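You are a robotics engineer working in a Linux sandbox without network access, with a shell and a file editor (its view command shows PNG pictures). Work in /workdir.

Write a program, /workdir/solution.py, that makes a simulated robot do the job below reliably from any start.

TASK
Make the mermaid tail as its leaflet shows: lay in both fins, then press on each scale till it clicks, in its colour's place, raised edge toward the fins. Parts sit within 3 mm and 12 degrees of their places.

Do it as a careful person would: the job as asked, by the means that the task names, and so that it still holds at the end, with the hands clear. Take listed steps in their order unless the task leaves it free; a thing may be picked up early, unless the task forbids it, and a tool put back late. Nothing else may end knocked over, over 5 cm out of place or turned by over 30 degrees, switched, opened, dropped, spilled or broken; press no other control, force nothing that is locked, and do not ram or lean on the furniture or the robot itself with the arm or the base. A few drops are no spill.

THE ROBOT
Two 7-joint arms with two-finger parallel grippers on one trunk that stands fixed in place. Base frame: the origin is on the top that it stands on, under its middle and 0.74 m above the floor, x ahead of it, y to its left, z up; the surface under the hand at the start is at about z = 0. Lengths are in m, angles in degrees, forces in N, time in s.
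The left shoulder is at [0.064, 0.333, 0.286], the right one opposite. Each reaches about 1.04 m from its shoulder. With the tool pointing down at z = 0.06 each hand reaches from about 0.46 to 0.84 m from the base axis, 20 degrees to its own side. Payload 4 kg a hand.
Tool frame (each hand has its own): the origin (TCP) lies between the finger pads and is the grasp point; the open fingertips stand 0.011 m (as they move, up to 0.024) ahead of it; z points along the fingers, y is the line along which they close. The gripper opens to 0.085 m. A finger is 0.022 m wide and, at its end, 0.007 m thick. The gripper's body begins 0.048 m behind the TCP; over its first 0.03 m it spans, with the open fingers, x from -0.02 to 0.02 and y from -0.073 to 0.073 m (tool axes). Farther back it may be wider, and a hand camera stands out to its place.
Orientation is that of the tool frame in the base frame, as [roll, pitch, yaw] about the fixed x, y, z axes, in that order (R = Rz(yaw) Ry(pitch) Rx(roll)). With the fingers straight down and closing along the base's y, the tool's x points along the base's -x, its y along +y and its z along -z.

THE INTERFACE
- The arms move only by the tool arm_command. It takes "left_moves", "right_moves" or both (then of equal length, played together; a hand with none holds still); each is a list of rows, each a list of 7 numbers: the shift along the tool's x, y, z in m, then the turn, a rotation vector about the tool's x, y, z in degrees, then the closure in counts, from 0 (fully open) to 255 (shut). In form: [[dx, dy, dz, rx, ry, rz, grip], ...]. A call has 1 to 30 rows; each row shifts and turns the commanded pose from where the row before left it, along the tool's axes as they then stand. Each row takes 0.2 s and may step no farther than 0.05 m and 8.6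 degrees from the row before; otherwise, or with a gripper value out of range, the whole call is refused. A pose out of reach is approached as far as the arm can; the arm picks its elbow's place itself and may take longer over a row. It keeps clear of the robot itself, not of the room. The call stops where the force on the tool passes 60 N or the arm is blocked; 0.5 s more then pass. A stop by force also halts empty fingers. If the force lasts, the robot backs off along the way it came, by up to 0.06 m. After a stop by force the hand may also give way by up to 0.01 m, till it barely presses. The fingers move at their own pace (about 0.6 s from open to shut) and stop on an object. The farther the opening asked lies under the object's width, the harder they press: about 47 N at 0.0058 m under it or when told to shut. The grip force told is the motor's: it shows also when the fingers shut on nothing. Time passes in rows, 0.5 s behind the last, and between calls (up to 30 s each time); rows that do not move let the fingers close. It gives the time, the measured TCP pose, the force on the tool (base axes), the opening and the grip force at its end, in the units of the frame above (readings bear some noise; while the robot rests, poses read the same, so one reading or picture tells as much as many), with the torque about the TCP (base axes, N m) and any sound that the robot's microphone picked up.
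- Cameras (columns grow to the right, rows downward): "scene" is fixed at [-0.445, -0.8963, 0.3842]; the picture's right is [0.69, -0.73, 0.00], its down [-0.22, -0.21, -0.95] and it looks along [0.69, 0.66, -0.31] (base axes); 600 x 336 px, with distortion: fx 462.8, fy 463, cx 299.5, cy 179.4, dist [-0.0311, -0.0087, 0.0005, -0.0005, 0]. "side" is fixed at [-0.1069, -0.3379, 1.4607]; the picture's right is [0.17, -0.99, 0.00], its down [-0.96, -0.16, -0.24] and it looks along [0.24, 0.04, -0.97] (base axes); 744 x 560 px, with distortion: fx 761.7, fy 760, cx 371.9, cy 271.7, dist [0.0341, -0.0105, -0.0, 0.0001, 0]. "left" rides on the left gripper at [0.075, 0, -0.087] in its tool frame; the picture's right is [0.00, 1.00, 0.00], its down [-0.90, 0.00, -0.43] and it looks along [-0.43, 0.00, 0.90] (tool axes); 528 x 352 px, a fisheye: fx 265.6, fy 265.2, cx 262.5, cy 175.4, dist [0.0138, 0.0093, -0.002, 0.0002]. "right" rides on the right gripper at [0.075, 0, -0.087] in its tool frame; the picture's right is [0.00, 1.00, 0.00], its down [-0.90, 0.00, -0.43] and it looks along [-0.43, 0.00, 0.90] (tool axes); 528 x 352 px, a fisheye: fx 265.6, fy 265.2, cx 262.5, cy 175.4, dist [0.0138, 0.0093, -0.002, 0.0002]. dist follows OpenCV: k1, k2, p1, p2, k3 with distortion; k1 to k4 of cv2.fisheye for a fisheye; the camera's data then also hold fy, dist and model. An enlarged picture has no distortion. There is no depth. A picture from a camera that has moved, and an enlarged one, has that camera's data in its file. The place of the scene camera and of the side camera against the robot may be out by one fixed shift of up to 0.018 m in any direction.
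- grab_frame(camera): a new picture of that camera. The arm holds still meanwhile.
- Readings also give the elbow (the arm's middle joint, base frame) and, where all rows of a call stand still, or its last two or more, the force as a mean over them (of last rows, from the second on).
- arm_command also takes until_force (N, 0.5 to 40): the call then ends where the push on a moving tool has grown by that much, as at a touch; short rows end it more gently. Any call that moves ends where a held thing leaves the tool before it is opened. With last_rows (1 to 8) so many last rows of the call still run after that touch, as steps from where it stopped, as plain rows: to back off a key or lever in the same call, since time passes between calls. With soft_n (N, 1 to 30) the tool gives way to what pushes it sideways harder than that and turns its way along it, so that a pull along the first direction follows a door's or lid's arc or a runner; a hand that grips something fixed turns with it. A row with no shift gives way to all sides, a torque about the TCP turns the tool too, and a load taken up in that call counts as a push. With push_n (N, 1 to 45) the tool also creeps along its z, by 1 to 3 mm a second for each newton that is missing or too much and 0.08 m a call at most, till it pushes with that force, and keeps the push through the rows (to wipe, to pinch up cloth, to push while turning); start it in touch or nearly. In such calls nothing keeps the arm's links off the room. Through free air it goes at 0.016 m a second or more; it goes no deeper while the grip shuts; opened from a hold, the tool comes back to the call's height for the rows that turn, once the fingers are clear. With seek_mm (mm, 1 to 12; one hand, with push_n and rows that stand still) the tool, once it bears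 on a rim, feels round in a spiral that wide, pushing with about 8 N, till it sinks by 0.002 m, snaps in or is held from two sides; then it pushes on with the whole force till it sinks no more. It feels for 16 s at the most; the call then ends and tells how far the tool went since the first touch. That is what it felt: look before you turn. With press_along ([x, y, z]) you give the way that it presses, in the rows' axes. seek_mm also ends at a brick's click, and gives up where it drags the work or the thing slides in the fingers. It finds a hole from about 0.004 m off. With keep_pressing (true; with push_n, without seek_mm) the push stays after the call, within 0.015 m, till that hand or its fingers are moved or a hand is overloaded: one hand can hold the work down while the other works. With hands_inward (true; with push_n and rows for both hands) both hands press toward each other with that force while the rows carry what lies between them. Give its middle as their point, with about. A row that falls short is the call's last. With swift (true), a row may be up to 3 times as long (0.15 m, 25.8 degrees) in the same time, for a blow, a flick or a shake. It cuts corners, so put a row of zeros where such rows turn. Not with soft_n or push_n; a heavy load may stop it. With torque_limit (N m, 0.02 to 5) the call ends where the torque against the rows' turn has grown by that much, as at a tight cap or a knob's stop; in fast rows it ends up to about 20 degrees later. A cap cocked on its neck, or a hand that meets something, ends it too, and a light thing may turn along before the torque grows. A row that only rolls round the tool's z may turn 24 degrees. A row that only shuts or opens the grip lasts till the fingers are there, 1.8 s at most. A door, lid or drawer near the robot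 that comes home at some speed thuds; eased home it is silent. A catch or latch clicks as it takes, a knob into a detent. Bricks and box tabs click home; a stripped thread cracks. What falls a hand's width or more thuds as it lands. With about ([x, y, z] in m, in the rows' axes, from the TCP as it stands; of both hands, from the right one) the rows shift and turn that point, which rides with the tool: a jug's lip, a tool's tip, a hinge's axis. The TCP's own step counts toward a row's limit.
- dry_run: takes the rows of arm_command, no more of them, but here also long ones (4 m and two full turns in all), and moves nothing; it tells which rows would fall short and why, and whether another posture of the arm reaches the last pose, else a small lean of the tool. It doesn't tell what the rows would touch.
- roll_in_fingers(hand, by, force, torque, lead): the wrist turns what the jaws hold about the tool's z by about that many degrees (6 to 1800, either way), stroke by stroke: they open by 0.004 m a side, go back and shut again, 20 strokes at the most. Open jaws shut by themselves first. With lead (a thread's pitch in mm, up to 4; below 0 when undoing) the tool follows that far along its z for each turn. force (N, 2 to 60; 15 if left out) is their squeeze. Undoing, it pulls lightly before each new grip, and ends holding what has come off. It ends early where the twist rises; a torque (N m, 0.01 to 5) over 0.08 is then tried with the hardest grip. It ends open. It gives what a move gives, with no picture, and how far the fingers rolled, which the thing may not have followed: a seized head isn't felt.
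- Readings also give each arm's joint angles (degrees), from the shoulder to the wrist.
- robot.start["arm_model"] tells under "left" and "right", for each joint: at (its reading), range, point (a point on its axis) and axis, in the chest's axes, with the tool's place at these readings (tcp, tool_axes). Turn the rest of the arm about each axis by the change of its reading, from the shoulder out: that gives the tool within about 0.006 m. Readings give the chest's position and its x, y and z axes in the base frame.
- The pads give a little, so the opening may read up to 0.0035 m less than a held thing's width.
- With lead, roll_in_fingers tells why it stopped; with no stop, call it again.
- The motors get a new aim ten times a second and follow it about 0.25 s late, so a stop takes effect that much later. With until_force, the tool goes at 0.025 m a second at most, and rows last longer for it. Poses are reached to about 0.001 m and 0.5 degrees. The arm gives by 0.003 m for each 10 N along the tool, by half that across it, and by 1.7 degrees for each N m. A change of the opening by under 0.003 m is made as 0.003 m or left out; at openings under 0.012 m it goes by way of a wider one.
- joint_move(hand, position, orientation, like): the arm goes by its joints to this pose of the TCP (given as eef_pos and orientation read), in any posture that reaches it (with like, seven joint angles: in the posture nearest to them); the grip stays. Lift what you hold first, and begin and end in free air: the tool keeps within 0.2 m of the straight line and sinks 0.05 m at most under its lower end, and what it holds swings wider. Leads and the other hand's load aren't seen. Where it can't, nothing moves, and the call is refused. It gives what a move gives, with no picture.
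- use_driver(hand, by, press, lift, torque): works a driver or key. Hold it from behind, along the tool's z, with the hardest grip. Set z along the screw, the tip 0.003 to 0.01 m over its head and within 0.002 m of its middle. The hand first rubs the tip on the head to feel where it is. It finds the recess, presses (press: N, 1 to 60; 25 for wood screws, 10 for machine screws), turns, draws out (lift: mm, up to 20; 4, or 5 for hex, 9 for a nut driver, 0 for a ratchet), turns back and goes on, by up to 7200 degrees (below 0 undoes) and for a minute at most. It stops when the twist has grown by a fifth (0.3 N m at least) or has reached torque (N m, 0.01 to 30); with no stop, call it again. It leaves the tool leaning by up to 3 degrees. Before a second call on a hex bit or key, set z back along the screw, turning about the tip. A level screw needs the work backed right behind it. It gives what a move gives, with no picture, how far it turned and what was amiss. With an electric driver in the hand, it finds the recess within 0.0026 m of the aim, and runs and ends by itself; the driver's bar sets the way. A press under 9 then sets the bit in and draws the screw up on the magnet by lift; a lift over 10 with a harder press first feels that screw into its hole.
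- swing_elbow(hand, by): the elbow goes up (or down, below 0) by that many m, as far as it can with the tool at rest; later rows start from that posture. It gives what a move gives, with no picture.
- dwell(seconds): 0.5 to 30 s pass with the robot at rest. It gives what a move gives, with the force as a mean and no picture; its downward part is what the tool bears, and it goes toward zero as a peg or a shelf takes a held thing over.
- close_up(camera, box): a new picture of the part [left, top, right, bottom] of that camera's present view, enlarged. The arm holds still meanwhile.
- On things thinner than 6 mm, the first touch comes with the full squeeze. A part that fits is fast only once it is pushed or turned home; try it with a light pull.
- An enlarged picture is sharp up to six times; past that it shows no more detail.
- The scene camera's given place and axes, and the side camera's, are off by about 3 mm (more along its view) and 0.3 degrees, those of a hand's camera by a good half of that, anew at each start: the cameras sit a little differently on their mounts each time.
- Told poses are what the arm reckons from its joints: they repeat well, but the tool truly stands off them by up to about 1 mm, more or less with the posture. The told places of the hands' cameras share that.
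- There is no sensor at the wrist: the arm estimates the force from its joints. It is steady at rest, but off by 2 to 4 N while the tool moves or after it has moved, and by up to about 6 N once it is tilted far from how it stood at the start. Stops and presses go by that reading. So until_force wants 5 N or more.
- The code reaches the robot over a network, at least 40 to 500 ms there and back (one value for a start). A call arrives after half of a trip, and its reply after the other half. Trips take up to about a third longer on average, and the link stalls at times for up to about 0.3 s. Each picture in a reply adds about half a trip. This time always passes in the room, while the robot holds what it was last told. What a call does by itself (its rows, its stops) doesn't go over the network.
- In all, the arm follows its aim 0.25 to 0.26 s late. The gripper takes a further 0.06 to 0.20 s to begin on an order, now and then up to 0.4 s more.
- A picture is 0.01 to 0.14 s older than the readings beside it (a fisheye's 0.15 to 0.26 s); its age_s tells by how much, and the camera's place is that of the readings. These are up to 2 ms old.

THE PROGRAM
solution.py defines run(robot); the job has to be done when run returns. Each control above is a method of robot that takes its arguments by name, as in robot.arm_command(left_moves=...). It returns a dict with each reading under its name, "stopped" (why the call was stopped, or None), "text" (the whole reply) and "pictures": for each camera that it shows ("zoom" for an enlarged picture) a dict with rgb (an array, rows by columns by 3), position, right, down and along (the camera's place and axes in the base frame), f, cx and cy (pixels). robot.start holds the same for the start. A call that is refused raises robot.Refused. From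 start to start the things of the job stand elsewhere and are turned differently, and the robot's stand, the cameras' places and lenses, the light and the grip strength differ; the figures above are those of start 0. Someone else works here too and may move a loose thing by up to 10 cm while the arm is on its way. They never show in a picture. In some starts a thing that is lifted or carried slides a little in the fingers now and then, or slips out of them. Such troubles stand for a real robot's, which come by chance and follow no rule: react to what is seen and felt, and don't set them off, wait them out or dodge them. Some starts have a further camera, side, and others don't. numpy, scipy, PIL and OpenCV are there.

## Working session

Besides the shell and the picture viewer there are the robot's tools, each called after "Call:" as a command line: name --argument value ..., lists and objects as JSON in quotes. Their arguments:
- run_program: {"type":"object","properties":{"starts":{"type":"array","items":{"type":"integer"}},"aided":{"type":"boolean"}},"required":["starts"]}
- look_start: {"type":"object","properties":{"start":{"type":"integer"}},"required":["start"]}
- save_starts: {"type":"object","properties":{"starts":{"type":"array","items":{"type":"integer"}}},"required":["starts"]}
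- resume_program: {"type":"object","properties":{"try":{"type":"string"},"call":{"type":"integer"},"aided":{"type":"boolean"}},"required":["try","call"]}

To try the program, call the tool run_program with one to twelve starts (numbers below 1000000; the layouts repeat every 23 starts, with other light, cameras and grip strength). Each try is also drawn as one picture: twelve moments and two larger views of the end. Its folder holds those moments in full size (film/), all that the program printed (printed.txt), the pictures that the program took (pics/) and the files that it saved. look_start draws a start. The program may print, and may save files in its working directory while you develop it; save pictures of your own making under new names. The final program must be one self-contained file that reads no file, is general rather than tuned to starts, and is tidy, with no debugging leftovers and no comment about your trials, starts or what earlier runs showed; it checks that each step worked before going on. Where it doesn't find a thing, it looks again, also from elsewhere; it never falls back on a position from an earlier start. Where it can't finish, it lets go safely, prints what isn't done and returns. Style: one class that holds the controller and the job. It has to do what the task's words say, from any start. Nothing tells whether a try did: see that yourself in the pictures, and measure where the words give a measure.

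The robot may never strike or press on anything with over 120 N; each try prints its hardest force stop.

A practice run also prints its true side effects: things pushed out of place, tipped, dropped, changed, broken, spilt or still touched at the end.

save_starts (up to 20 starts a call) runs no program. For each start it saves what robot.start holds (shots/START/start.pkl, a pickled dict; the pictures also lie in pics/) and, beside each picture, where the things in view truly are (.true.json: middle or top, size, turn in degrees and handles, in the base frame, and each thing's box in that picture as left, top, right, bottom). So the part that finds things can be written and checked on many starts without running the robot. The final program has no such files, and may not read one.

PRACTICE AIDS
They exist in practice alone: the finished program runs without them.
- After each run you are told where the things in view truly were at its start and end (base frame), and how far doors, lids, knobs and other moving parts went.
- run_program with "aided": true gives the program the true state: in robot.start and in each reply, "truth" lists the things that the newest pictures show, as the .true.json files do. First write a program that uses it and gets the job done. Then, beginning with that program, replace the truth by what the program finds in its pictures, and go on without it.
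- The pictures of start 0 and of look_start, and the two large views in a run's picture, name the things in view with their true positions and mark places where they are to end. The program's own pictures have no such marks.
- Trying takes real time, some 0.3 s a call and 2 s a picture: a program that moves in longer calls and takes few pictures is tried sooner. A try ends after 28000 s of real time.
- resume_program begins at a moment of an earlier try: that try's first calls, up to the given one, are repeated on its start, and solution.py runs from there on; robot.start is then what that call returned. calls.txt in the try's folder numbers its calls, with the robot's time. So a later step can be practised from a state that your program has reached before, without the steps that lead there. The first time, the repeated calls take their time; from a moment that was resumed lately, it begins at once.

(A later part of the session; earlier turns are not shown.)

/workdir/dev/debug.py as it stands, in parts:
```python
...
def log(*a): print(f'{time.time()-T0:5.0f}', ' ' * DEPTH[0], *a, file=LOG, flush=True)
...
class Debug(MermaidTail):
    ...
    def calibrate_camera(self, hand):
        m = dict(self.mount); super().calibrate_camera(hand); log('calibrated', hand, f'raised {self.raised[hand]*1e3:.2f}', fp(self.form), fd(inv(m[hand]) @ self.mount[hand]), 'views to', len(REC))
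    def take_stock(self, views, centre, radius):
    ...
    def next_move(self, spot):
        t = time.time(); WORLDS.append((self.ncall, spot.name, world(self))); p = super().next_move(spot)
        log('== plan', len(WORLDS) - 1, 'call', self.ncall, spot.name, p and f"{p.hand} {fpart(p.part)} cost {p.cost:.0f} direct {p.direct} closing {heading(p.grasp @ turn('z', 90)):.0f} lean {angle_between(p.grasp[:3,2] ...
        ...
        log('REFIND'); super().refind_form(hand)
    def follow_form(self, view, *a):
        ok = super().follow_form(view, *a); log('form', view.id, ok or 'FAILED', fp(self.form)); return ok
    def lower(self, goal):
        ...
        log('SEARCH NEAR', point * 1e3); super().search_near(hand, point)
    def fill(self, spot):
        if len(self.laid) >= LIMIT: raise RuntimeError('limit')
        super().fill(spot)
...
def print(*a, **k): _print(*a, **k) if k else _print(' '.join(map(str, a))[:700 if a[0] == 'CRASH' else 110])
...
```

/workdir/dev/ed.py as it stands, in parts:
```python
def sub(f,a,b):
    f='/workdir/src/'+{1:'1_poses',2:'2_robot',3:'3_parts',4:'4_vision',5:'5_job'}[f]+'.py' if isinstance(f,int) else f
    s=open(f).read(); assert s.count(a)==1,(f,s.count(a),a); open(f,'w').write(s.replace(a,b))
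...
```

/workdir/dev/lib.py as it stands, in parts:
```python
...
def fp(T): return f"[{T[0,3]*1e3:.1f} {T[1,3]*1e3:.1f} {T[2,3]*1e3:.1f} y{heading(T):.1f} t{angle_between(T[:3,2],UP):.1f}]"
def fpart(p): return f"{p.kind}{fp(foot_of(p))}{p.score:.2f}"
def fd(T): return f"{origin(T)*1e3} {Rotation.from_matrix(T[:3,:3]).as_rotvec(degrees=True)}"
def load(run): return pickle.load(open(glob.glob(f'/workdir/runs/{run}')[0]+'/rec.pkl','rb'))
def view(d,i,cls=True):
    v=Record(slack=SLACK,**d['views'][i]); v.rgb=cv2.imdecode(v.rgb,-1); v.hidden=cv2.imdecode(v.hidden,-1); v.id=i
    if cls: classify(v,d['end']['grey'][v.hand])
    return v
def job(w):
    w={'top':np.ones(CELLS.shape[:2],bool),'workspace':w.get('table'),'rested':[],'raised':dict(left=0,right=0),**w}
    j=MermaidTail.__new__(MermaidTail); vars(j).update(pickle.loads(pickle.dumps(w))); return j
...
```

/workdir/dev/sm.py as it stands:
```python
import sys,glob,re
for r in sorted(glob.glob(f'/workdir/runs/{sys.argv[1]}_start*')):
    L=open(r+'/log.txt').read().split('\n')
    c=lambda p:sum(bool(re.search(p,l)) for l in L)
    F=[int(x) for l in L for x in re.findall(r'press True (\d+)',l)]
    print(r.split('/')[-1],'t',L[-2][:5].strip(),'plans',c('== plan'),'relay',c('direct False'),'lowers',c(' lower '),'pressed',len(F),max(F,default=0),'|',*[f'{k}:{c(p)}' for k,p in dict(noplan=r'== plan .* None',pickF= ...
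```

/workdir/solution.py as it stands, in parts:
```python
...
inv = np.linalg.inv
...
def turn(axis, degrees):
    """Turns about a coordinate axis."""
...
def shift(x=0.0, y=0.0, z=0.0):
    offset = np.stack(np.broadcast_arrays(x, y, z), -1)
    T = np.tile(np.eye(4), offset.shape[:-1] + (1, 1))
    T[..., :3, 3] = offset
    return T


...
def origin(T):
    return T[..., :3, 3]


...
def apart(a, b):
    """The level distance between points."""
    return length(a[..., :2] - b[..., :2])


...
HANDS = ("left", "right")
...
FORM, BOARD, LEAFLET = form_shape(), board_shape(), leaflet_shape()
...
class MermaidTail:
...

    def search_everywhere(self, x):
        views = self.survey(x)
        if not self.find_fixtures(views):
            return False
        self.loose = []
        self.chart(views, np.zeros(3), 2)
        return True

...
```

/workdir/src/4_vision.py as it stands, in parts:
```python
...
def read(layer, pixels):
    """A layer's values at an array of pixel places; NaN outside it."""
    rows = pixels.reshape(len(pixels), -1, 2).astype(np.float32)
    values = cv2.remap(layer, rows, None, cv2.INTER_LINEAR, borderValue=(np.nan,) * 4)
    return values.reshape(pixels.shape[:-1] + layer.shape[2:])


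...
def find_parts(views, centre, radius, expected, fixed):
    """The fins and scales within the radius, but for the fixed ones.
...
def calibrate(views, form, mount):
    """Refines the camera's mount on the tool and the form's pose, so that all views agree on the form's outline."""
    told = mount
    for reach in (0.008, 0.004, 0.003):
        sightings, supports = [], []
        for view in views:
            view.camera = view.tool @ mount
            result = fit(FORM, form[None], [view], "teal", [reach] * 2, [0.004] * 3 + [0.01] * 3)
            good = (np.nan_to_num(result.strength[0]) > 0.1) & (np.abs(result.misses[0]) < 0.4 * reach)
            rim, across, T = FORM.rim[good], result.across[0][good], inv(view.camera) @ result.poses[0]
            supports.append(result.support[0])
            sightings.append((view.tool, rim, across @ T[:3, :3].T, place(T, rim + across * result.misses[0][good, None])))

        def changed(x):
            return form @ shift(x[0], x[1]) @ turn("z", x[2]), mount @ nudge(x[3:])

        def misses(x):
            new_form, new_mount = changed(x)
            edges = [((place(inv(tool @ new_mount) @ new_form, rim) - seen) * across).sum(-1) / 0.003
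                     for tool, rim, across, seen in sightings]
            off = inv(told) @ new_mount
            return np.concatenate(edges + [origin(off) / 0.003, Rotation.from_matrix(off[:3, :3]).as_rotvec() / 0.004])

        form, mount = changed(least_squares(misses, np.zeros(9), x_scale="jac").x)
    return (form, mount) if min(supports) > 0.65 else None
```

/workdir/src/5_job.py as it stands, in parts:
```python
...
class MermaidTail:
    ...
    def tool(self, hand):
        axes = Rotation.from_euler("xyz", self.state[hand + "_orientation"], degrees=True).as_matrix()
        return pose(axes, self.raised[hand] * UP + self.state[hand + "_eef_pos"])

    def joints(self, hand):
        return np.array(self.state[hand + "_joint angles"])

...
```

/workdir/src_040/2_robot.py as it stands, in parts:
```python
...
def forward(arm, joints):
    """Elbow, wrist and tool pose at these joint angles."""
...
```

```bash
cd /workdir; sed -i 's/min(supports) > 0.65/min(supports) > 0.8/' src/4_vision.py; cat > dev/e51.py <<'E'
from ed import *
f='/workdir/dev/debug.py'
sub(f,'''        m = dict(self.mount); super().calibrate_camera(hand); log('calibrated', hand, f'raised {self.raised[hand]*1e3:.2f}', fp(self.form), fd(inv(m[hand]) @ self.mount[hand]), 'views to', len(REC))''',
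'''        m = dict(self.mount); ok = super().calibrate_camera(hand); log('calibrated', ok or 'FAILED', hand, f'raised {self.raised[hand]*1e3:.2f}', fp(self.form), fd(inv(m[hand]) @ self.mount[hand]), 'views to', len(REC)); return ok''')
sub(f,'''    def follow_form(self, view, *a):
        ok = super().follow_form(view, *a)''','''    def follow_form(self, view, **a):
        ok = super().follow_form(view, **a)''')
sub(f,'''    def fill(self, spot):''','''    def search_everywhere(self, x):
        log('SEARCH ALL'); return super().search_everywhere(x)
    def fill(self, spot):''')
E
cd dev; python3 e51.py; cd ..; cat > dev/shake.py <<'E'
class Debug(Debug):
    on = None
    def jolt(self, tag):
        if self.on is None:
            self.on = all(apart(origin(self.form) * 1e3, np.array(p)) > 0.5 for p in ([303.8, -4.5, 0], [305.0, 96.1, 0], [257.1, 101.1, 0]))
            self.rng = np.random.default_rng(int(self.form[0, 3] * 1e6)); n = [int(x) for x in self.rng.permutation(np.arange(0, 19))[:5]]
            self.todo = {('height', HANDS[self.rng.integers(2)]), ('camera', HANDS[self.rng.integers(2)]), ('put', n[0]), ('put', n[1]), ('press', n[2]), ('seat', n[3]), ('pick', n[4])}
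        if self.on and tag in self.todo:
            self.todo.discard(tag); a = self.rng.uniform(0, 6.28); r = self.rng.uniform(0.015, 0.1)
            self.form = shift(r * np.cos(a), r * np.sin(a)) @ self.form @ turn('z', self.rng.uniform(-10, 10)); log('JOLT', tag, f'{r*1e3:.0f}', fp(self.form))
    def calibrate_height(self, hand): self.jolt(('height', hand)); ok = super().calibrate_height(hand); log('height', ok or 'FAILED'); return ok
    def calibrate_camera(self, hand): self.jolt(('camera', hand)); return super().calibrate_camera(hand)
    def put_in(self, spot): self.jolt(('put', len(self.laid))); return super().put_in(spot)
    def press(self, spot): self.jolt(('press', len(self.laid))); return super().press(spot)
    def pick(self, plan): self.jolt(('pick', len(self.laid))); return super().pick(plan)
    def seat(self, goal):
        f = self.form; self.jolt(('seat', len(self.laid))); return super().seat(self.form @ inv(f) @ goal)
E
./make.sh; cat dev/shake.py >> solution.py; python3 -m py_compile solution.py; python3 - <<'E'
import sys; sys.argv=['x','040_start2084','27']
exec(open('/workdir/dev/lib.py').read())
d=load('040_start2084'); c,name,w=d['worlds'][27]; j=job(w); spot=[s for s in FORM.places if s.name==name][0]
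j.laid=[[s for s in FORM.places if s.name==l.name][0] for l in j.laid]
print(j.next_move(spot)); j.stray[j.stray==3]=0; p=j.next_move(spot); print(p.direct,p.cost)
s=d['stock'][2]; print([fpart(p) for p in find_parts([view(d,i) for i in s['ids']],s['centre'],s['radius'],[],[])])
E
```

```text
1634 solution.py
None
True 267.35749475118683
['purple[386.6 395.0 13.1 y-157.5 t3.5]0.69']
```

Call:
run_program --starts '[4616,4617,2084,3002,3005,3012,3013,3024,3028,3040,3046,3051]'

```text
start 4616: the program ran to its end; ended at 2126 s after 980 calls; force stops 0; side effects: none; picture: runs/041_start4616/film.png
truly, at the start (base frame, m): tail form middle [0.305, -0.005, 0.01], turned -90.0 degrees; tail fin middle [0.471, 0.088, 0.005], turned 94.0 degrees; tail fin middle [0.472, -0.189, 0.005], turned 81.0 degrees; purple tail scale middle [0.483, 0.215, 0.01], turned -88.0 degrees; pink tail scale middle [0.369, -0.353, 0.022], turned -86.0 degrees; pink tail scale middle [0.315, 0.211, 0.022], turned -25.0 degrees; purple tail scale middle [0.459, 0.319, 0.01], turned 117.0 degrees; pink tail scale middle [0.158, -0.388, 0.01], turned 88.0 degrees; white tail scale middle [0.153, -0.149, 0.01], turned -72.0 degrees; pink tail scale middle [0.449, -0.353, 0.01], turned -173.0 degrees; purple tail scale middle [0.179, -0.469, 0.01], turned -50.0 degrees; pink tail scale middle [0.164, 0.335, 0.01], turned -60.0 degrees; pink tail scale middle [0.381, 0.375, 0.022], turned -122.0 degrees; purple tail scale middle [0.16, -0.282, 0.01], turned 114.0 degrees; white tail scale middle [0.468, -0.435, 0.01], turned 126.0 degrees; pink tail scale middle [0.296, 0.324, 0.022], turned -80.0 degrees
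truly, at the end (base frame, m): tail form middle [0.305, -0.005, 0.01], turned -90.0 degrees; tail fin middle [0.355, -0.11, 0.019], turned -48.0 degrees; tail fin middle [0.255, -0.11, 0.019], turned -132.0 degrees; purple tail scale middle [0.376, 0.058, 0.024], turned -91.0 degrees; pink tail scale middle [0.352, 0.092, 0.024], turned -91.0 degrees; pink tail scale middle [0.305, 0.024, 0.024], turned -90.0 degrees; purple tail scale middle [0.305, -0.044, 0.024], turned -89.0 degrees; pink tail scale middle [0.282, 0.126, 0.024], turned -90.0 degrees; white tail scale middle [0.258, 0.024, 0.024], turned -91.0 degrees; pink tail scale middle [0.258, 0.092, 0.024], turned -91.0 degrees; purple tail scale middle [0.376, 0.126, 0.024], turned -90.0 degrees; pink tail scale middle [0.329, 0.126, 0.024], turned -90.0 degrees; pink tail scale middle [0.282, 0.058, 0.024], turned -90.0 degrees; purple tail scale middle [0.235, 0.126, 0.024], turned -90.0 degrees; white tail scale middle [0.329, -0.01, 0.024], turned -90.0 degrees; pink tail scale middle [0.329, 0.058, 0.024], turned -91.0 degrees
laid 19 1861s real

start 4617: the program ran to its end; ended at 1824 s after 929 calls; force stops 0; side effects: none; picture: runs/041_start4617/film.png
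truly, at the start (base frame, m): tail form middle [0.305, 0.095, 0.01], turned -90.0 degrees; tail fin middle [0.476, 0.293, 0.005], turned -98.0 degrees; tail fin middle [0.461, -0.018, 0.005], turned -81.0 degrees; purple tail scale middle [0.202, 0.567, 0.01], turned -163.0 degrees; pink tail scale middle [0.291, -0.387, 0.01], turned -71.0 degrees; pink tail scale middle [0.129, 0.423, 0.01], turned -13.0 degrees; purple tail scale middle [0.15, 0.214, 0.01], turned 95.0 degrees; pink tail scale middle [0.137, -0.232, 0.01], turned -112.0 degrees; white tail scale middle [0.401, -0.129, 0.022], turned 66.0 degrees; pink tail scale middle [0.329, -0.168, 0.022], turned -12.0 degrees; purple tail scale middle [0.403, -0.357, 0.01], turned -40.0 degrees; pink tail scale middle [0.327, 0.454, 0.022], turned 112.0 degrees; pink tail scale middle [0.261, 0.291, 0.012], turned -114.0 degrees; purple tail scale middle [0.243, -0.233, 0.022], turned 78.0 degrees; white tail scale middle [0.454, -0.249, 0.01], turned -35.0 degrees; pink tail scale middle [0.457, 0.116, 0.01], turned 69.0 degrees
truly, at the end (base frame, m): tail form middle [0.305, 0.095, 0.01], turned -90.0 degrees; tail fin middle [0.355, -0.01, 0.019], turned -48.0 degrees; tail fin middle [0.255, -0.01, 0.019], turned -132.0 degrees; purple tail scale middle [0.376, 0.158, 0.024], turned -91.0 degrees; pink tail scale middle [0.329, 0.158, 0.024], turned -90.0 degrees; pink tail scale middle [0.282, 0.226, 0.024], turned -91.0 degrees; purple tail scale middle [0.305, 0.056, 0.024], turned -91.0 degrees; pink tail scale middle [0.352, 0.192, 0.024], turned -90.0 degrees; white tail scale middle [0.258, 0.124, 0.024], turned -90.0 degrees; pink tail scale middle [0.258, 0.192, 0.024], turned -91.0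 degrees; purple tail scale middle [0.235, 0.226, 0.024], turned -90.0 degrees; pink tail scale middle [0.282, 0.158, 0.024], turned -91.0 degrees; pink tail scale middle [0.329, 0.226, 0.024], turned -90.0 degrees; purple tail scale middle [0.228, -0.248, 0.022], turned 79.0 degrees; white tail scale middle [0.329, 0.09, 0.024], turned -91.0 degrees; pink tail scale middle [0.305, 0.124, 0.024], turned -91.0 degrees
Stopped: there is no place to put a part down. Not done: purple scale 4 of row 6
laid 18 1623s real

start 2084: the program ran to its end; ended at 2298 s after 1215 calls; force stops 0; side effects: none; picture: runs/041_start2084/film.png
truly, at the start (base frame, m): tail form middle [0.259, 0.102, 0.01], turned -91.0 degrees; tail fin middle [0.48, 0.258, 0.005], turned -83.0 degrees; tail fin middle [0.44, 0.053, 0.005], turned -69.0 degrees; purple tail scale middle [0.386, 0.396, 0.022], turned -155.0 degrees; pink tail scale middle [0.461, -0.223, 0.01], turned 160.0 degrees; pink tail scale middle [0.47, 0.26, 0.02], turned 113.0 degrees; purple tail scale middle [0.356, 0.307, 0.011], turned -160.0 degrees; pink tail scale middle [0.278, -0.312, 0.022], turned -32.0 degrees; white tail scale middle [0.297, -0.386, 0.01], turned 172.0 degrees; pink tail scale middle [0.133, -0.242, 0.01], turned -142.0 degrees; purple tail scale middle [0.447, 0.037, 0.02], turned 110.0 degrees; pink tail scale middle [0.465, 0.488, 0.01], turned -127.0 degrees; pink tail scale middle [0.248, 0.586, 0.01], turned -29.0 degrees; purple tail scale middle [0.187, -0.136, 0.011], turned 63.0 degrees; white tail scale middle [0.459, -0.332, 0.01], turned -108.0 degrees; pink tail scale middle [0.421, 0.134, 0.01], turned -27.0 degrees
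truly, at the end (base frame, m): tail form middle [0.259, 0.102, 0.01], turned -91.0 degrees; tail fin middle [0.207, -0.002, 0.019], turned -133.0 degrees; tail fin middle [0.307, -0.004, 0.019], turned -49.0 degrees; purple tail scale middle [0.191, 0.235, 0.024], turned -91.0 degrees; pink tail scale middle [0.284, 0.165, 0.024], turned -92.0 degrees; pink tail scale middle [0.237, 0.166, 0.024], turned -92.0 degrees; purple tail scale middle [0.19, 0.167, 0.024], turned -91.0 degrees; pink tail scale middle [0.214, 0.2, 0.024], turned -92.0 degrees; white tail scale middle [0.213, 0.132, 0.024], turned -92.0 degrees; purple tail scale middle [0.258, 0.063, 0.024], turned -92.0 degrees; pink tail scale middle [0.238, 0.234, 0.024], turned -92.0 degrees; pink tail scale middle [0.308, 0.198, 0.024], turned -95.0 degrees; purple tail scale middle [0.331, 0.164, 0.024], turned -90.0 degrees; white tail scale middle [0.235, 0.098, 0.024], turned -92.0 degrees; pink tail scale middle [0.26, 0.131, 0.024], turned -91.0 degrees; white tail scale middle [0.307, 0.13, 0.024], turned -95.0 degrees
laid 19 2109s real

start 3002: the program ran to its end; ended at 2349 s after 1167 calls; force stops 0; side effects: none; picture: runs/041_start3002/film.png
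truly, at the start (base frame, m): tail form middle [0.307, -0.177, 0.01], turned -91.0 degrees; tail fin middle [0.464, -0.152, 0.005], turned -95.0 degrees; tail fin middle [0.459, -0.3, 0.005], turned 99.0 degrees; purple tail scale middle [0.311, 0.259, 0.01], turned 58.0 degrees; pink tail scale middle [0.213, -0.485, 0.022], turned -106.0 degrees; pink tail scale middle [0.388, 0.214, 0.022], turned 35.0 degrees; purple tail scale middle [0.149, -0.02, 0.01], turned -51.0 degrees; pink tail scale middle [0.508, -0.486, 0.01], turned -98.0 degrees; white tail scale middle [0.154, -0.327, 0.01], turned -30.0 degrees; pink tail scale middle [0.394, -0.532, 0.01], turned 142.0 degrees; purple tail scale middle [0.484, -0.267, 0.011], turned 105.0 degrees; pink tail scale middle [0.215, 0.067, 0.022], turned -154.0 degrees; pink tail scale middle [0.139, 0.205, 0.01], turned 13.0 degrees; purple tail scale middle [0.208, -0.684, 0.01], turned 50.0 degrees; white tail scale middle [0.494, -0.411, 0.01], turned 79.0 degrees; pink tail scale middle [0.393, 0.072, 0.022], turned 59.0 degrees
truly, at the end (base frame, m): tail form middle [0.307, -0.177, 0.01], turned -91.0 degrees; tail fin middle [0.255, -0.282, 0.019], turned -132.0 degrees; tail fin middle [0.356, -0.282, 0.019], turned -49.0 degrees; purple tail scale middle [0.379, -0.047, 0.024], turned -91.0 degrees; pink tail scale middle [0.285, -0.045, 0.024], turned -91.0 degrees; pink tail scale middle [0.355, -0.08, 0.024], turned -91.0 degrees; purple tail scale middle [0.238, -0.045, 0.024], turned -91.0 degrees; pink tail scale middle [0.307, -0.148, 0.024], turned -91.0 degrees; white tail scale middle [0.308, -0.08, 0.024], turned -89.0 degrees; pink tail scale middle [0.331, -0.114, 0.024], turned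 -90.0 degrees; purple tail scale middle [0.306, -0.216, 0.024], turned -92.0 degrees; pink tail scale middle [0.261, -0.079, 0.024], turned -91.0 degrees; pink tail scale middle [0.284, -0.113, 0.024], turned -91.0 degrees; purple tail scale middle [0.237, -0.113, 0.024], turned -91.0 degrees; white tail scale middle [0.283, -0.181, 0.024], turned -91.0 degrees; pink tail scale middle [0.332, -0.046, 0.024], turned -91.0 degrees
laid 19 2040s real

start 3005: the program ran to its end; ended at 1848 s after 999 calls; force stops 0; side effects: none; picture: runs/041_start3005/film.png
truly, at the start (base frame, m): tail form middle [0.301, -0.119, 0.01], turned -90.0 degrees; tail fin middle [0.482, -0.123, 0.005], turned -116.0 degrees; tail fin middle [0.499, -0.249, 0.005], turned -101.0 degrees; purple tail scale middle [0.21, 0.294, 0.022], turned -98.0 degrees; pink tail scale middle [0.398, -0.423, 0.022], turned -14.0 degrees; pink tail scale middle [0.384, 0.332, 0.011], turned -176.0 degrees; purple tail scale middle [0.133, 0.034, 0.01], turned -63.0 degrees; pink tail scale middle [0.269, -0.582, 0.01], turned -150.0 degrees; white tail scale middle [0.558, -0.444, 0.01], turned 158.0 degrees; pink tail scale middle [0.157, -0.459, 0.01], turned 104.0 degrees; purple tail scale middle [0.274, -0.341, 0.022], turned 107.0 degrees; pink tail scale middle [0.153, 0.151, 0.01], turned -99.0 degrees; pink tail scale middle [0.487, 0.026, 0.01], turned -101.0 degrees; purple tail scale middle [0.165, -0.361, 0.01], turned 107.0 degrees; white tail scale middle [0.181, -0.584, 0.01], turned 44.0 degrees; pink tail scale middle [0.459, 0.104, 0.01], turned 77.0 degrees
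truly, at the end (base frame, m): tail form middle [0.301, -0.119, 0.01], turned -90.0 degrees; tail fin middle [0.352, -0.224, 0.019], turned -48.0 degrees; tail fin middle [0.251, -0.224, 0.019], turned -132.0 degrees; purple tail scale middle [0.371, 0.012, 0.024], turned -90.0 degrees; pink tail scale middle [0.348, -0.022, 0.024], turned -91.0 degrees; pink tail scale middle [0.301, -0.09, 0.024], turned -90.0 degrees; purple tail scale middle [0.372, -0.056, 0.024], turned -90.0 degrees; pink tail scale middle [0.254, -0.022, 0.024], turned -90.0 degrees; white tail scale middle [0.301, -0.022, 0.024], turned -89.0 degrees; pink tail scale middle [0.277, 0.012, 0.024], turned -90.0 degrees; purple tail scale middle [0.231, -0.056, 0.024], turned -90.0 degrees; pink tail scale middle [0.325, -0.056, 0.024], turned -91.0 degrees; pink tail scale middle [0.324, 0.012, 0.024], turned -90.0 degrees; purple tail scale middle [0.23, 0.012, 0.024], turned -91.0 degrees; white tail scale middle [0.278, -0.124, 0.024], turned -89.0 degrees; pink tail scale middle [0.278, -0.056, 0.024], turned -90.0 degrees
laid 19 1759s real

start 3012: the program ran to its end; ended at 1949 s after 1007 calls; force stops 0; side effects: none; picture: runs/041_start3012/film.png
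truly, at the start (base frame, m): tail form middle [0.305, -0.205, 0.01], turned -90.0 degrees; tail fin middle [0.465, -0.177, 0.005], turned 74.0 degrees; tail fin middle [0.469, -0.469, 0.005], turned 123.0 degrees; purple tail scale middle [0.384, 0.019, 0.022], turned -173.0 degrees; pink tail scale middle [0.432, -0.47, 0.01], turned 91.0 degrees; pink tail scale middle [0.163, 0.109, 0.01], turned -172.0 degrees; purple tail scale middle [0.27, 0.119, 0.022], turned 36.0 degrees; pink tail scale middle [0.509, -0.462, 0.01], turned 135.0 degrees; white tail scale middle [0.157, -0.264, 0.01], turned 12.0 degrees; pink tail scale middle [0.138, -0.531, 0.01], turned 119.0 degrees; purple tail scale middle [0.266, -0.425, 0.022], turned -165.0 degrees; pink tail scale middle [0.352, 0.12, 0.022], turned -12.0 degrees; pink tail scale middle [0.364, 0.265, 0.01], turned 28.0 degrees; purple tail scale middle [0.223, -0.59, 0.022], turned -84.0 degrees; white tail scale middle [0.138, -0.454, 0.01], turned 65.0 degrees; pink tail scale middle [0.46, 0.145, 0.01], turned 43.0 degrees
truly, at the end (base frame, m): tail form middle [0.305, -0.205, 0.01], turned -90.0 degrees; tail fin middle [0.354, -0.309, 0.019], turned -48.0 degrees; tail fin middle [0.254, -0.31, 0.019], turned -132.0 degrees; purple tail scale middle [0.305, -0.244, 0.024], turned -90.0 degrees; pink tail scale middle [0.305, -0.176, 0.024], turned -90.0 degrees; pink tail scale middle [0.329, -0.074, 0.024], turned -91.0 degrees; purple tail scale middle [0.376, -0.142, 0.024], turned -90.0 degrees; pink tail scale middle [0.329, -0.142, 0.024], turned -91.0 degrees; white tail scale middle [0.305, -0.108, 0.024], turned -90.0 degrees; pink tail scale middle [0.352, -0.108, 0.024], turned -90.0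 degrees; purple tail scale middle [0.235, -0.074, 0.024], turned -90.0 degrees; pink tail scale middle [0.282, -0.142, 0.024], turned -90.0 degrees; pink tail scale middle [0.282, -0.074, 0.024], turned -89.0 degrees; purple tail scale middle [0.376, -0.074, 0.024], turned -90.0 degrees; white tail scale middle [0.258, -0.176, 0.024], turned -90.0 degrees; pink tail scale middle [0.258, -0.108, 0.024], turned -91.0 degrees
laid 19 1713s real

start 3013: the program ran to its end; ended at 2370 s after 1093 calls; force stops 0; side effects: none; picture: runs/041_start3013/film.png
truly, at the start (base frame, m): tail form middle [0.305, -0.205, 0.01], turned -90.0 degrees; tail fin middle [0.533, 0.116, 0.005], turned 21.0 degrees; tail fin middle [0.47, -0.252, 0.005], turned 57.0 degrees; purple tail scale middle [0.46, -0.207, 0.011], turned 140.0 degrees; pink tail scale middle [0.208, -0.693, 0.01], turned 170.0 degrees; pink tail scale middle [0.246, 0.167, 0.022], turned -89.0 degrees; purple tail scale middle [0.162, 0.144, 0.01], turned 172.0 degrees; pink tail scale middle [0.275, -0.567, 0.022], turned 159.0 degrees; white tail scale middle [0.141, -0.604, 0.01], turned 99.0 degrees; pink tail scale middle [0.353, -0.686, 0.01], turned 60.0 degrees; purple tail scale middle [0.132, -0.408, 0.01], turned -59.0 degrees; pink tail scale middle [0.403, -0.003, 0.01], turned 106.0 degrees; pink tail scale middle [0.133, 0.053, 0.01], turned -168.0 degrees; purple tail scale middle [0.439, -0.609, 0.01], turned 57.0 degrees; white tail scale middle [0.189, -0.535, 0.01], turned 5.0 degrees; pink tail scale middle [0.161, -0.112, 0.01], turned -73.0 degrees
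truly, at the end (base frame, m): tail form middle [0.305, -0.205, 0.01], turned -90.0 degrees; tail fin middle [0.355, -0.31, 0.019], turned -48.0 degrees; tail fin middle [0.255, -0.311, 0.019], turned -132.0 degrees; purple tail scale middle [0.376, -0.142, 0.024], turned -90.0 degrees; pink tail scale middle [0.329, -0.142, 0.024], turned -91.0 degrees; pink tail scale middle [0.352, -0.108, 0.024], turned -91.0 degrees; purple tail scale middle [0.235, -0.074, 0.024], turned -90.0 degrees; pink tail scale middle [0.305, -0.176, 0.024], turned -90.0 degrees; white tail scale middle [0.258, -0.176, 0.024], turned -91.0 degrees; pink tail scale middle [0.282, -0.142, 0.024], turned -90.0 degrees; purple tail scale middle [0.376, -0.074, 0.024], turned -90.0 degrees; pink tail scale middle [0.329, -0.074, 0.024], turned -90.0 degrees; pink tail scale middle [0.258, -0.108, 0.024], turned -90.0 degrees; purple tail scale middle [0.305, -0.244, 0.024], turned -91.0 degrees; white tail scale middle [0.352, -0.176, 0.024], turned -91.0 degrees; pink tail scale middle [0.282, -0.074, 0.024], turned -90.0 degrees
laid 19 2041s real

start 3024: the program ran to its end; ended at 1810 s after 961 calls; force stops 0; side effects: none; picture: runs/041_start3024/film.png
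truly, at the start (base frame, m): tail form middle [0.305, -0.205, 0.01], turned -90.0 degrees; tail fin middle [0.533, 0.099, 0.005], turned 57.0 degrees; tail fin middle [0.466, -0.188, 0.005], turned -102.0 degrees; purple tail scale middle [0.131, 0.169, 0.01], turned 109.0 degrees; pink tail scale middle [0.484, -0.508, 0.01], turned 161.0 degrees; pink tail scale middle [0.245, 0.263, 0.011], turned 180.0 degrees; purple tail scale middle [0.384, 0.272, 0.01], turned 161.0 degrees; pink tail scale middle [0.129, -0.602, 0.01], turned -48.0 degrees; white tail scale middle [0.337, -0.685, 0.01], turned 65.0 degrees; pink tail scale middle [0.158, -0.313, 0.01], turned -3.0 degrees; purple tail scale middle [0.336, -0.424, 0.022], turned -170.0 degrees; pink tail scale middle [0.16, 0.043, 0.01], turned -142.0 degrees; pink tail scale middle [0.366, 0.191, 0.022], turned -132.0 degrees; purple tail scale middle [0.139, -0.401, 0.01], turned -3.0 degrees; white tail scale middle [0.478, -0.59, 0.01], turned 68.0 degrees; pink tail scale middle [0.164, -0.221, 0.01], turned 72.0 degrees
truly, at the end (base frame, m): tail form middle [0.305, -0.205, 0.01], turned -90.0 degrees; tail fin middle [0.255, -0.311, 0.019], turned -132.0 degrees; tail fin middle [0.354, -0.309, 0.019], turned -48.0 degrees; purple tail scale middle [0.234, -0.142, 0.024], turned -90.0 degrees; pink tail scale middle [0.281, -0.142, 0.024], turned -90.0 degrees; pink tail scale middle [0.305, -0.176, 0.024], turned -90.0 degrees; purple tail scale middle [0.234, -0.074, 0.024], turned -91.0 degrees; pink tail scale middle [0.258, -0.108, 0.024], turned -90.0 degrees; white tail scale middle [0.258, -0.176, 0.024], turned -89.0 degrees; pink tail scale middle [0.328, -0.074, 0.024], turned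 -90.0 degrees; purple tail scale middle [0.305, -0.244, 0.024], turned -90.0 degrees; pink tail scale middle [0.328, -0.142, 0.024], turned -91.0 degrees; pink tail scale middle [0.281, -0.074, 0.024], turned -91.0 degrees; purple tail scale middle [0.375, -0.074, 0.024], turned -86.0 degrees; white tail scale middle [0.328, -0.21, 0.024], turned -91.0 degrees; pink tail scale middle [0.352, -0.108, 0.024], turned -91.0 degrees
laid 19 1628s real

start 3028: the program ran to its end; ended at 2036 s after 994 calls; force stops 0; side effects: none; picture: runs/041_start3028/film.png
truly, at the start (base frame, m): tail form middle [0.301, -0.119, 0.01], turned -90.0 degrees; tail fin middle [0.482, -0.123, 0.005], turned -116.0 degrees; tail fin middle [0.499, -0.249, 0.005], turned -101.0 degrees; purple tail scale middle [0.21, 0.294, 0.022], turned -98.0 degrees; pink tail scale middle [0.398, -0.423, 0.022], turned -14.0 degrees; pink tail scale middle [0.384, 0.332, 0.011], turned -176.0 degrees; purple tail scale middle [0.133, 0.034, 0.01], turned -63.0 degrees; pink tail scale middle [0.269, -0.582, 0.01], turned -150.0 degrees; white tail scale middle [0.558, -0.444, 0.01], turned 158.0 degrees; pink tail scale middle [0.157, -0.459, 0.01], turned 104.0 degrees; purple tail scale middle [0.274, -0.341, 0.022], turned 107.0 degrees; pink tail scale middle [0.153, 0.151, 0.01], turned -99.0 degrees; pink tail scale middle [0.487, 0.026, 0.01], turned -101.0 degrees; purple tail scale middle [0.165, -0.361, 0.01], turned 107.0 degrees; white tail scale middle [0.181, -0.584, 0.01], turned 44.0 degrees; pink tail scale middle [0.459, 0.104, 0.01], turned 77.0 degrees
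truly, at the end (base frame, m): tail form middle [0.301, -0.119, 0.01], turned -90.0 degrees; tail fin middle [0.352, -0.224, 0.019], turned -48.0 degrees; tail fin middle [0.252, -0.224, 0.019], turned -132.0 degrees; purple tail scale middle [0.371, 0.012, 0.024], turned -89.0 degrees; pink tail scale middle [0.277, 0.012, 0.024], turned -90.0 degrees; pink tail scale middle [0.301, -0.09, 0.024], turned -89.0 degrees; purple tail scale middle [0.372, -0.056, 0.024], turned -91.0 degrees; pink tail scale middle [0.348, -0.022, 0.024], turned -90.0 degrees; white tail scale middle [0.301, -0.022, 0.024], turned -90.0 degrees; pink tail scale middle [0.324, 0.012, 0.024], turned -90.0 degrees; purple tail scale middle [0.231, -0.056, 0.024], turned -89.0 degrees; pink tail scale middle [0.278, -0.056, 0.024], turned -91.0 degrees; pink tail scale middle [0.254, -0.022, 0.024], turned -90.0 degrees; purple tail scale middle [0.23, 0.012, 0.024], turned -89.0 degrees; white tail scale middle [0.325, -0.124, 0.024], turned -90.0 degrees; pink tail scale middle [0.325, -0.056, 0.024], turned -90.0 degrees
laid 19 1842s real

start 3040: the program ran to its end; ended at 2109 s after 1086 calls; force stops 0; side effects: none; picture: runs/041_start3040/film.png
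truly, at the start (base frame, m): tail form middle [0.222, 0.104, 0.01], turned -100.0 degrees; tail fin middle [0.477, 0.211, 0.005], turned -124.0 degrees; tail fin middle [0.469, -0.021, 0.005], turned -98.0 degrees; purple tail scale middle [0.476, 0.311, 0.01], turned 158.0 degrees; pink tail scale middle [0.291, -0.376, 0.01], turned -91.0 degrees; pink tail scale middle [0.143, 0.461, 0.01], turned 41.0 degrees; purple tail scale middle [0.186, 0.375, 0.011], turned -48.0 degrees; pink tail scale middle [0.499, -0.152, 0.01], turned -10.0 degrees; white tail scale middle [0.175, -0.367, 0.01], turned 117.0 degrees; pink tail scale middle [0.15, -0.194, 0.01], turned 24.0 degrees; purple tail scale middle [0.435, 0.08, 0.01], turned 75.0 degrees; pink tail scale middle [0.379, 0.489, 0.022], turned 61.0 degrees; pink tail scale middle [0.226, 0.54, 0.011], turned 37.0 degrees; purple tail scale middle [0.433, -0.233, 0.012], turned -21.0 degrees; white tail scale middle [0.388, -0.126, 0.022], turned -43.0 degrees; pink tail scale middle [0.484, 0.165, 0.011], turned -68.0 degrees
truly, at the end (base frame, m): tail form middle [0.222, 0.104, 0.01], turned -100.0 degrees; tail fin middle [0.154, 0.01, 0.019], turned -142.0 degrees; tail fin middle [0.253, -0.008, 0.019], turned -58.0 degrees; purple tail scale middle [0.303, 0.154, 0.024], turned -101.0 degrees; pink tail scale middle [0.286, 0.191, 0.024], turned -100.0 degrees; pink tail scale middle [0.268, 0.229, 0.024], turned -100.0 degrees; purple tail scale middle [0.176, 0.246, 0.024], turned -101.0 degrees; pink tail scale middle [0.21, 0.17, 0.024], turned -100.0 degrees; white tail scale middle [0.239, 0.2, 0.024], turned -100.0 degrees; pink tail scale middle [0.193, 0.208, 0.024], turned -99.0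 degrees; purple tail scale middle [0.215, 0.066, 0.024], turned -101.0 degrees; pink tail scale middle [0.222, 0.237, 0.024], turned -100.0 degrees; pink tail scale middle [0.256, 0.162, 0.024], turned -100.0 degrees; purple tail scale middle [0.315, 0.221, 0.024], turned -100.0 degrees; white tail scale middle [0.198, 0.104, 0.024], turned -101.0 degrees; pink tail scale middle [0.227, 0.133, 0.024], turned -100.0 degrees
laid 19 1922s real

start 3046: the program ran to its end; ended at 2003 s after 1057 calls; force stops 0; side effects: none; picture: runs/041_start3046/film.png
truly, at the start (base frame, m): tail form middle [0.305, -0.005, 0.01], turned -90.0 degrees; tail fin middle [0.495, 0.089, 0.005], turned -115.0 degrees; tail fin middle [0.506, -0.04, 0.005], turned 85.0 degrees; purple tail scale middle [0.356, 0.337, 0.022], turned 131.0 degrees; pink tail scale middle [0.32, -0.5, 0.01], turned 136.0 degrees; pink tail scale middle [0.5, 0.289, 0.01], turned -161.0 degrees; purple tail scale middle [0.156, 0.247, 0.01], turned -88.0 degrees; pink tail scale middle [0.49, -0.102, 0.01], turned 47.0 degrees; white tail scale middle [0.452, -0.315, 0.01], turned -125.0 degrees; pink tail scale middle [0.185, -0.399, 0.012], turned 101.0 degrees; purple tail scale middle [0.461, -0.232, 0.01], turned -128.0 degrees; pink tail scale middle [0.397, 0.439, 0.012], turned 155.0 degrees; pink tail scale middle [0.149, 0.319, 0.01], turned -63.0 degrees; purple tail scale middle [0.153, -0.248, 0.01], turned 21.0 degrees; white tail scale middle [0.309, -0.207, 0.011], turned -176.0 degrees; pink tail scale middle [0.333, 0.213, 0.022], turned -132.0 degrees
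truly, at the end (base frame, m): tail form middle [0.305, -0.005, 0.01], turned -90.0 degrees; tail fin middle [0.355, -0.11, 0.019], turned -48.0 degrees; tail fin middle [0.255, -0.11, 0.019], turned -132.0 degrees; purple tail scale middle [0.235, 0.126, 0.024], turned -90.0 degrees; pink tail scale middle [0.305, 0.024, 0.024], turned -90.0 degrees; pink tail scale middle [0.352, 0.092, 0.024], turned -90.0 degrees; purple tail scale middle [0.376, 0.058, 0.024], turned -91.0 degrees; pink tail scale middle [0.282, 0.058, 0.024], turned -90.0 degrees; white tail scale middle [0.258, 0.024, 0.024], turned -91.0 degrees; pink tail scale middle [0.329, 0.126, 0.024], turned -90.0 degrees; purple tail scale middle [0.305, -0.044, 0.024], turned -89.0 degrees; pink tail scale middle [0.329, 0.058, 0.024], turned -90.0 degrees; pink tail scale middle [0.282, 0.126, 0.024], turned -90.0 degrees; purple tail scale middle [0.376, 0.126, 0.024], turned -90.0 degrees; white tail scale middle [0.282, -0.01, 0.024], turned -91.0 degrees; pink tail scale middle [0.258, 0.092, 0.024], turned -91.0 degrees
laid 19 1824s real

start 3051: the program ran to its end; ended at 2113 s after 947 calls; force stops 0; side effects: none; picture: runs/041_start3051/film.png
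truly, at the start (base frame, m): tail form middle [0.301, -0.119, 0.01], turned -90.0 degrees; tail fin middle [0.482, -0.123, 0.005], turned -116.0 degrees; tail fin middle [0.499, -0.249, 0.005], turned -101.0 degrees; purple tail scale middle [0.21, 0.294, 0.022], turned -98.0 degrees; pink tail scale middle [0.398, -0.423, 0.022], turned -14.0 degrees; pink tail scale middle [0.384, 0.332, 0.011], turned -176.0 degrees; purple tail scale middle [0.133, 0.034, 0.01], turned -63.0 degrees; pink tail scale middle [0.269, -0.582, 0.01], turned -150.0 degrees; white tail scale middle [0.558, -0.444, 0.01], turned 158.0 degrees; pink tail scale middle [0.157, -0.459, 0.01], turned 104.0 degrees; purple tail scale middle [0.274, -0.341, 0.022], turned 107.0 degrees; pink tail scale middle [0.153, 0.151, 0.01], turned -99.0 degrees; pink tail scale middle [0.487, 0.026, 0.01], turned -101.0 degrees; purple tail scale middle [0.165, -0.361, 0.01], turned 107.0 degrees; white tail scale middle [0.181, -0.584, 0.01], turned 44.0 degrees; pink tail scale middle [0.459, 0.104, 0.01], turned 77.0 degrees
truly, at the end (base frame, m): tail form middle [0.301, -0.119, 0.01], turned -90.0 degrees; tail fin middle [0.351, -0.223, 0.019], turned -48.0 degrees; tail fin middle [0.251, -0.224, 0.019], turned -132.0 degrees; purple tail scale middle [0.23, 0.012, 0.024], turned -89.0 degrees; pink tail scale middle [0.277, 0.012, 0.024], turned -88.0 degrees; pink tail scale middle [0.301, -0.09, 0.024], turned -90.0 degrees; purple tail scale middle [0.372, -0.056, 0.024], turned -91.0 degrees; pink tail scale middle [0.278, -0.056, 0.024], turned -91.0 degrees; white tail scale middle [0.301, -0.022, 0.024], turned -90.0 degrees; pink tail scale middle [0.325, 0.012, 0.024], turned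 -91.0 degrees; purple tail scale middle [0.231, -0.056, 0.024], turned -90.0 degrees; pink tail scale middle [0.325, -0.056, 0.024], turned -91.0 degrees; pink tail scale middle [0.348, -0.022, 0.024], turned -90.0 degrees; purple tail scale middle [0.372, 0.012, 0.024], turned -91.0 degrees; white tail scale middle [0.278, -0.124, 0.024], turned -90.0 degrees; pink tail scale middle [0.254, -0.022, 0.024], turned -90.0 degrees
laid 19 1888s real
```

```bash
cd /workdir; python3 dev/sm.py 041; tail -32 runs/041_start4617/log.txt | cut -c1-330; cat runs/041_*/log.txt | grep -c JOLT; grep -h "FAILED" runs/041_*/log.txt | awk '{print $2,$3=="FAILED"?"":$4=="FAILED"?"":$3}' | sort | uniq -c
```

```text
041_start2084 t 2105 plans 30 relay 5 lowers 73 pressed 17 46 | pickF:6 holdF:1 search:3 odd:1
041_start3002 t 2036 plans 30 relay 6 lowers 27 pressed 17 42 | holdF:1 formF:6 travF:1 left:4 search:5 odd:1
041_start3005 t 1754 plans 24 relay 3 lowers 24 pressed 17 40 | pickF:1 formF:4 pressF:1 search:1 odd:1
041_start3012 t 1708 plans 23 relay 4 lowers 33 pressed 17 43 | formF:3 pressF:1 search:1 odd:1
041_start3013 t 2035 plans 27 relay 5 lowers 30 pressed 17 44 | pickF:3 holdF:1 formF:4 pressF:1 search:2 odd:1
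041_start3024 t 1623 plans 22 relay 2 lowers 25 pressed 17 42 | formF:6 refused:1 search:1 odd:1
041_start3028 t 1839 plans 23 relay 3 lowers 23 pressed 17 37 | formF:5 pressF:1 search:2 odd:2
041_start3040 t 1916 plans 26 relay 4 lowers 32 pressed 17 43 | noplan:2 holdF:1 formF:5 refused:1 search:3 odd:2
041_start3046 t 1819 plans 25 relay 5 lowers 27 pressed 17 39 | formF:5 pressF:1 search:1 odd:2
041_start3051 t 1883 plans 21 relay 2 lowers 22 pressed 17 43 | formF:5 pressF:1 search:1 odd:1
041_start4616 t 1856 plans 23 relay 1 lowers 21 pressed 17 42 | pickF:2 formF:5 pressF:1 search:2 odd:2
041_start4617 t 1623 plans 23 relay 4 lowers 28 pressed 16 40 | travF:9 refused:1 search:1 odd:2
 1496  pick True 0.0433
 1503  hold 174 True [-1.2 -0.6  0.1] [-1.1 -0.6  0.1]
 1507  lower 2.1 err [0.  0.2] F [0.6 0.3 4.7]
 1514  stock 59 [175, 176] [460.  280.   11.1] 0.4s pink[461.0 280.3 0.0 y0.0 t0.0]1.00 missing 0
 1514  lies [1.  0.3 0. ] [-0. -0.  0.]
 1515  == plan 21 call 868 pink scale 3 of row 6 right pink[461.0 280.3 0.0 y0.0 t0.0]1.00 cost 210 direct True closing 180 lean 0 slant 14 0.3s
 1522  stock 60 [178, 177] [461.  280.3  11.1] 0.5s pink[460.7 280.9 0.0 y0.2 t0.0]1.00 missing 0
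 1529  pick True 0.05
 1544  form 179 True [305.5 96.2 -0.0 y-90.1 t0.0]
 1546  hold 180 True [ 0.2  0.3 -0. ] [-0.1 -0.   0. ]
 1552  lower 1.2 err [0.4 0.2] F [-0.2 -1.3  5.2]
 1556  form 181 True [305.7 96.3 -0.0 y-90.1 t0.0]
 1559  stock 61 [181, 182] [329.4 226.1  25.1] 0.8s pink[329.4 226.2 14.0 y-89.6 t0.0]0.98 missing 0
 1559  lies [-0.1  0.1  0. ] [-0.  -0.   0.5]
 1570  # 901 1762.4 ['heard: snap']
 1572  press True 25 N
 1573  == plan 22 call 902 purple scale 4 of row 6 left purple[243.1 -231.4 12.0 y79.7 t0.0]0.95 cost 221 direct True closing 180 lean 8 slant 16 0.6s
 1593  stock 62 [184, 183] [ 243.1 -231.4   23.1] 0.3s purple[242.3 -232.3 12.0 y78.7 t0.0]0.94 missing 0
 1598  pick True 0.05
 1600  TRAVEL FAILED left [ 80.6  56.    1.3  47.6  11.7  86.4 -69.1] [  12.3   26.6   15.   118.6  -27.8   48.  -156.3]
 1603  TRAVEL FAILED left [ 80.7  54.4   1.4  43.5  11.6  91.9 -67.9] [69.4 62.7  0.  40.6 -6.4 61.8 83.9]
 1605  TRAVEL FAILED left [ 80.7  54.5   1.4  43.5  11.6  91.9 -67.9] [64.1 63.8  0.  38.1 -7.8 63.8 89.5]
 1607  TRAVEL FAILED left [ 80.7  54.5   1.4  43.5  11.6  91.9 -67.9] [ 57.   45.    0.   79.2  19.4  56.4 -36.9]
 1608  TRAVEL FAILED left [ 80.7  54.5   1.4  43.5  11.6  91.9 -67.9] [ 51.9  38.    0.   94.1  21.8  47.6 -35.6]
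 1610  TRAVEL FAILED left [ 80.7  54.5   1.4  43.5  11.6  91.9 -67.9] [ 80.1  58.2   0.   50.6  12.6  81.7 -70.8]
 1618  # 924 1818.5 ['left hand out of reach, approached as far as the arm can: row 1 (row 1: the arm would meet the other arm; short by 0.004 m and 0.0 degrees)']
 1620  # 926 1822.0 ['left hand out of reach, approached as far as the arm can: row 9 (row 9: the arm would meet the other arm; short by 0.014 m and 0.0 degrees)']
 1622  # 927 1823.2 ['left hand out of reach, approached as far as the arm can: row 1 (row 1: the arm would meet the other arm; short by 0.02 m and 0.0 degrees)']
 1622  TRAVEL FAILED left [ 82.7  59.8   1.8  41.9  10.9  88.6 -70.4] [-65.2   9.8   0.   91.5   0.   78.7 -70.4]
 1623  # 928 1824.4 ['left hand out of reach, approached as far as the arm can: row 1 (row 1: the arm would meet the other arm; short by 0.013 m and 0.0 degrees)']
 1623  TRAVEL FAILED left [ 82.7  59.8   1.8  41.9  10.9  88.6 -70.4] [-50.2   9.8   0.   91.5   0.   78.7 -70.4]
 1623  TRAVEL FAILED left [ 82.7  59.8   1.8  41.9  10.9  88.6 -70.4] [-80.2   9.8   0.   91.5   0.   78.7 -70.4]
68
     10 TRAVEL 
     10 calibrated 
     48 form 
     10 height 
      4 hold 
     12 pick 
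      7 press 
```

```bash
cd /workdir; cat > dev/d8.py <<'E'
exec(open('/workdir/dev/lib.py').read())
d=load('041_start4617'); j=job(d['end']); print(j.parked)
for h in HANDS: print(h,j.joints(h),fp(j.tool(h)),forward(j.arms[h],j.joints(h))[:2])
w=d['worlds'][22][2]; k=job(w); print(k.parked)
for h in HANDS: print(h,k.joints(h),fp(k.tool(h)))
E
python3 dev/d8.py; grep -n -E "REFUSED|odd|#" runs/041_start4617/log.txt | grep -v snap | cut -c1-250; tail -28 runs/041_start4617/calls.txt | tr '\n' ';'; sed -n 1,40p src/2_robot.py
```

```text
{'right'}
left [ 82.7  59.8   1.8  41.9  10.9  88.6 -70.4] [208.6 -272.0 136.7 y-13.5 t163.9] (array([ 0.11, -0.03,  0.5 ]), array([ 0.15, -0.34,  0.43]))
right [-64.9   9.9   0.1  91.2   0.2  79.  112. ] [220.7 -674.5 329.5 y46.9 t179.8] (array([ 0.09, -0.4 ,  0.7 ]), array([ 0.22, -0.67,  0.64]))
{'left'}
left [-63.2   9.8   2.1  91.5  -0.2  78.7 115.7] [220.6 674.2 329.7 y-50.3 t179.8]
right [ 67.1  68.7  -2.2  26.3   7.5  98.  112. ] [329.0 246.4 110.9 y179.9 t165.8]
2:   10  odd posture [ -1.2  -0.3  26.2 108.  -18.2  82.5 121.3] [-27.2   0.5   0.  107.2 -18.3  82.4 121.2]
3:   33  odd posture [ -4.6  -0.2  22.9 107.7 -18.2  82.5 121.4] [-27.2   0.5   0.  107.1 -18.3  82.4 121.3]
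213: 1317  REFUSED it found no way there; nothing moved {'hand': 'left', 'position': [0.4799999999999999, -0.21843330140685835, 0.10936567912709547], 'orientation': [180.0, 13.999999999999995, 89.99999999999999], 'like': [48.31574086548309, 54.499678
267: 1618  # 924 1818.5 ['left hand out of reach, approached as far as the arm can: row 1 (row 1: the arm would meet the other arm; short by 0.004 m and 0.0 degrees)']
268: 1620  # 926 1822.0 ['left hand out of reach, approached as far as the arm can: row 9 (row 9: the arm would meet the other arm; short by 0.014 m and 0.0 degrees)']
269: 1622  # 927 1823.2 ['left hand out of reach, approached as far as the arm can: row 1 (row 1: the arm would meet the other arm; short by 0.02 m and 0.0 degrees)']
271: 1623  # 928 1824.4 ['left hand out of reach, approached as far as the arm can: row 1 (row 1: the arm would meet the other arm; short by 0.013 m and 0.0 degrees)']
901 1762.4 s arm_command;902 1764.7 s arm_command;903 1770.6 s joint_move;904 1772.5 s joint_move;905 1778.8 s joint_move;906 1779.8 s dwell;907 1779.9 s close_up;908 1791.2 s joint_move;909 1792.3 s dwell;910 1792.3 s close_up;911 1794.0 s arm_command;912 1797.1 s arm_command;913 1798.1 s arm_command;914 1800.2 s arm_command;915 1801.5 s arm_command;916 1802.6 s dwell;917 1804.3 s arm_command;918 1805.4 s dwell;919 1807.0 s dwell;920 1808.4 s dwell;921 1809.8 s dwell;922 1811.2 s dwell;923 1817.7 s arm_command;924 1818.5 s arm_command;925 1819.6 s arm_command;926 1822.0 s arm_command;927 1823.2 s arm_command;928 1824.4 s arm_command;# ------------------------------------------------------------------------------------ The robot

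HANDS = ("left", "right")
SWIVELS = np.array([0.0, -15, 15, -35, 35])
ARM_RADIUS = 0.055
TRAVEL_HEIGHT = 0.11
MOST_SLANT = 62
GRAZE = 0.0025  # the fingers may brush a flat top, so it counts as this much lower
# The camera pole between the arms, as balls (x, y, z, radius): foot, neck, shaft and bracket.
POLE = np.r_[[[0, 0, 0, 0.053], [0, 0, 0.02, 0.053], [0, 0, 0.06, 0.04]],
             np.linspace([-0.015, 0, 0.13, 0.03], [-0.07, 0, 0.4, 0.03], 8),
             np.c_[tuple(every(np.linspace(-0.04, 0.062, 7), [-0.015, 0.015], [0.1], [0.019]))]]


def arm_geometry(model, chest):
    """The arm's links when it stands straight up, unwound from the told model."""
    T, points, signs = np.eye(4), [], []
    for point, axis, angle in zip(np.array(model["point"]), np.array(model["axis"]), model["at"]):
        points.append(place(T, point)[0])
        signs.append(np.sign((T[:3, :3] @ axis).sum()))
        back = Rotation.from_rotvec(-unit(axis) * angle, degrees=True).as_matrix()
        T = T @ pose(back, point - back @ point)
    tcp = place(T, np.array(model["tcp"]))[0]
    shoulder = np.array([*points[0][:2], points[1][2]])
    return Record(shoulder=shoulder + chest, signs=np.array(signs), range=np.array(model["range"]),
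                  offset=points[2][1] - shoulder[1], jog=points[5][1] - points[2][1],
                  upper=points[3][2] - points[1][2], fore=points[5][2] - points[3][2], hand=tcp[2] - points[5][2])


def forward(arm, joints):
    """Elbow, wrist and tool pose at these joint angles."""
    a = np.moveaxis(joints * arm.signs, -1, 0)
    elbow = (shift(*arm.shoulder) @ turn("z", a[0]) @ turn("y", a[1]) @ shift(y=arm.offset) @ turn("z", a[2])
             @ shift(0, arm.jog, arm.upper) @ turn("y", a[3]))
    wrist = elbow @ shift(z=arm.fore) @ turn("z", a[4]) @ turn("y", a[5])
    return origin(elbow), origin(wrist), wrist @ turn("z", a[6] + 180) @ shift(z=arm.hand)


def postures(arm, tools):
    """Elbow-up joint angles for each tool pose and each swivel of the upper arm; NaN where there are none."""
```

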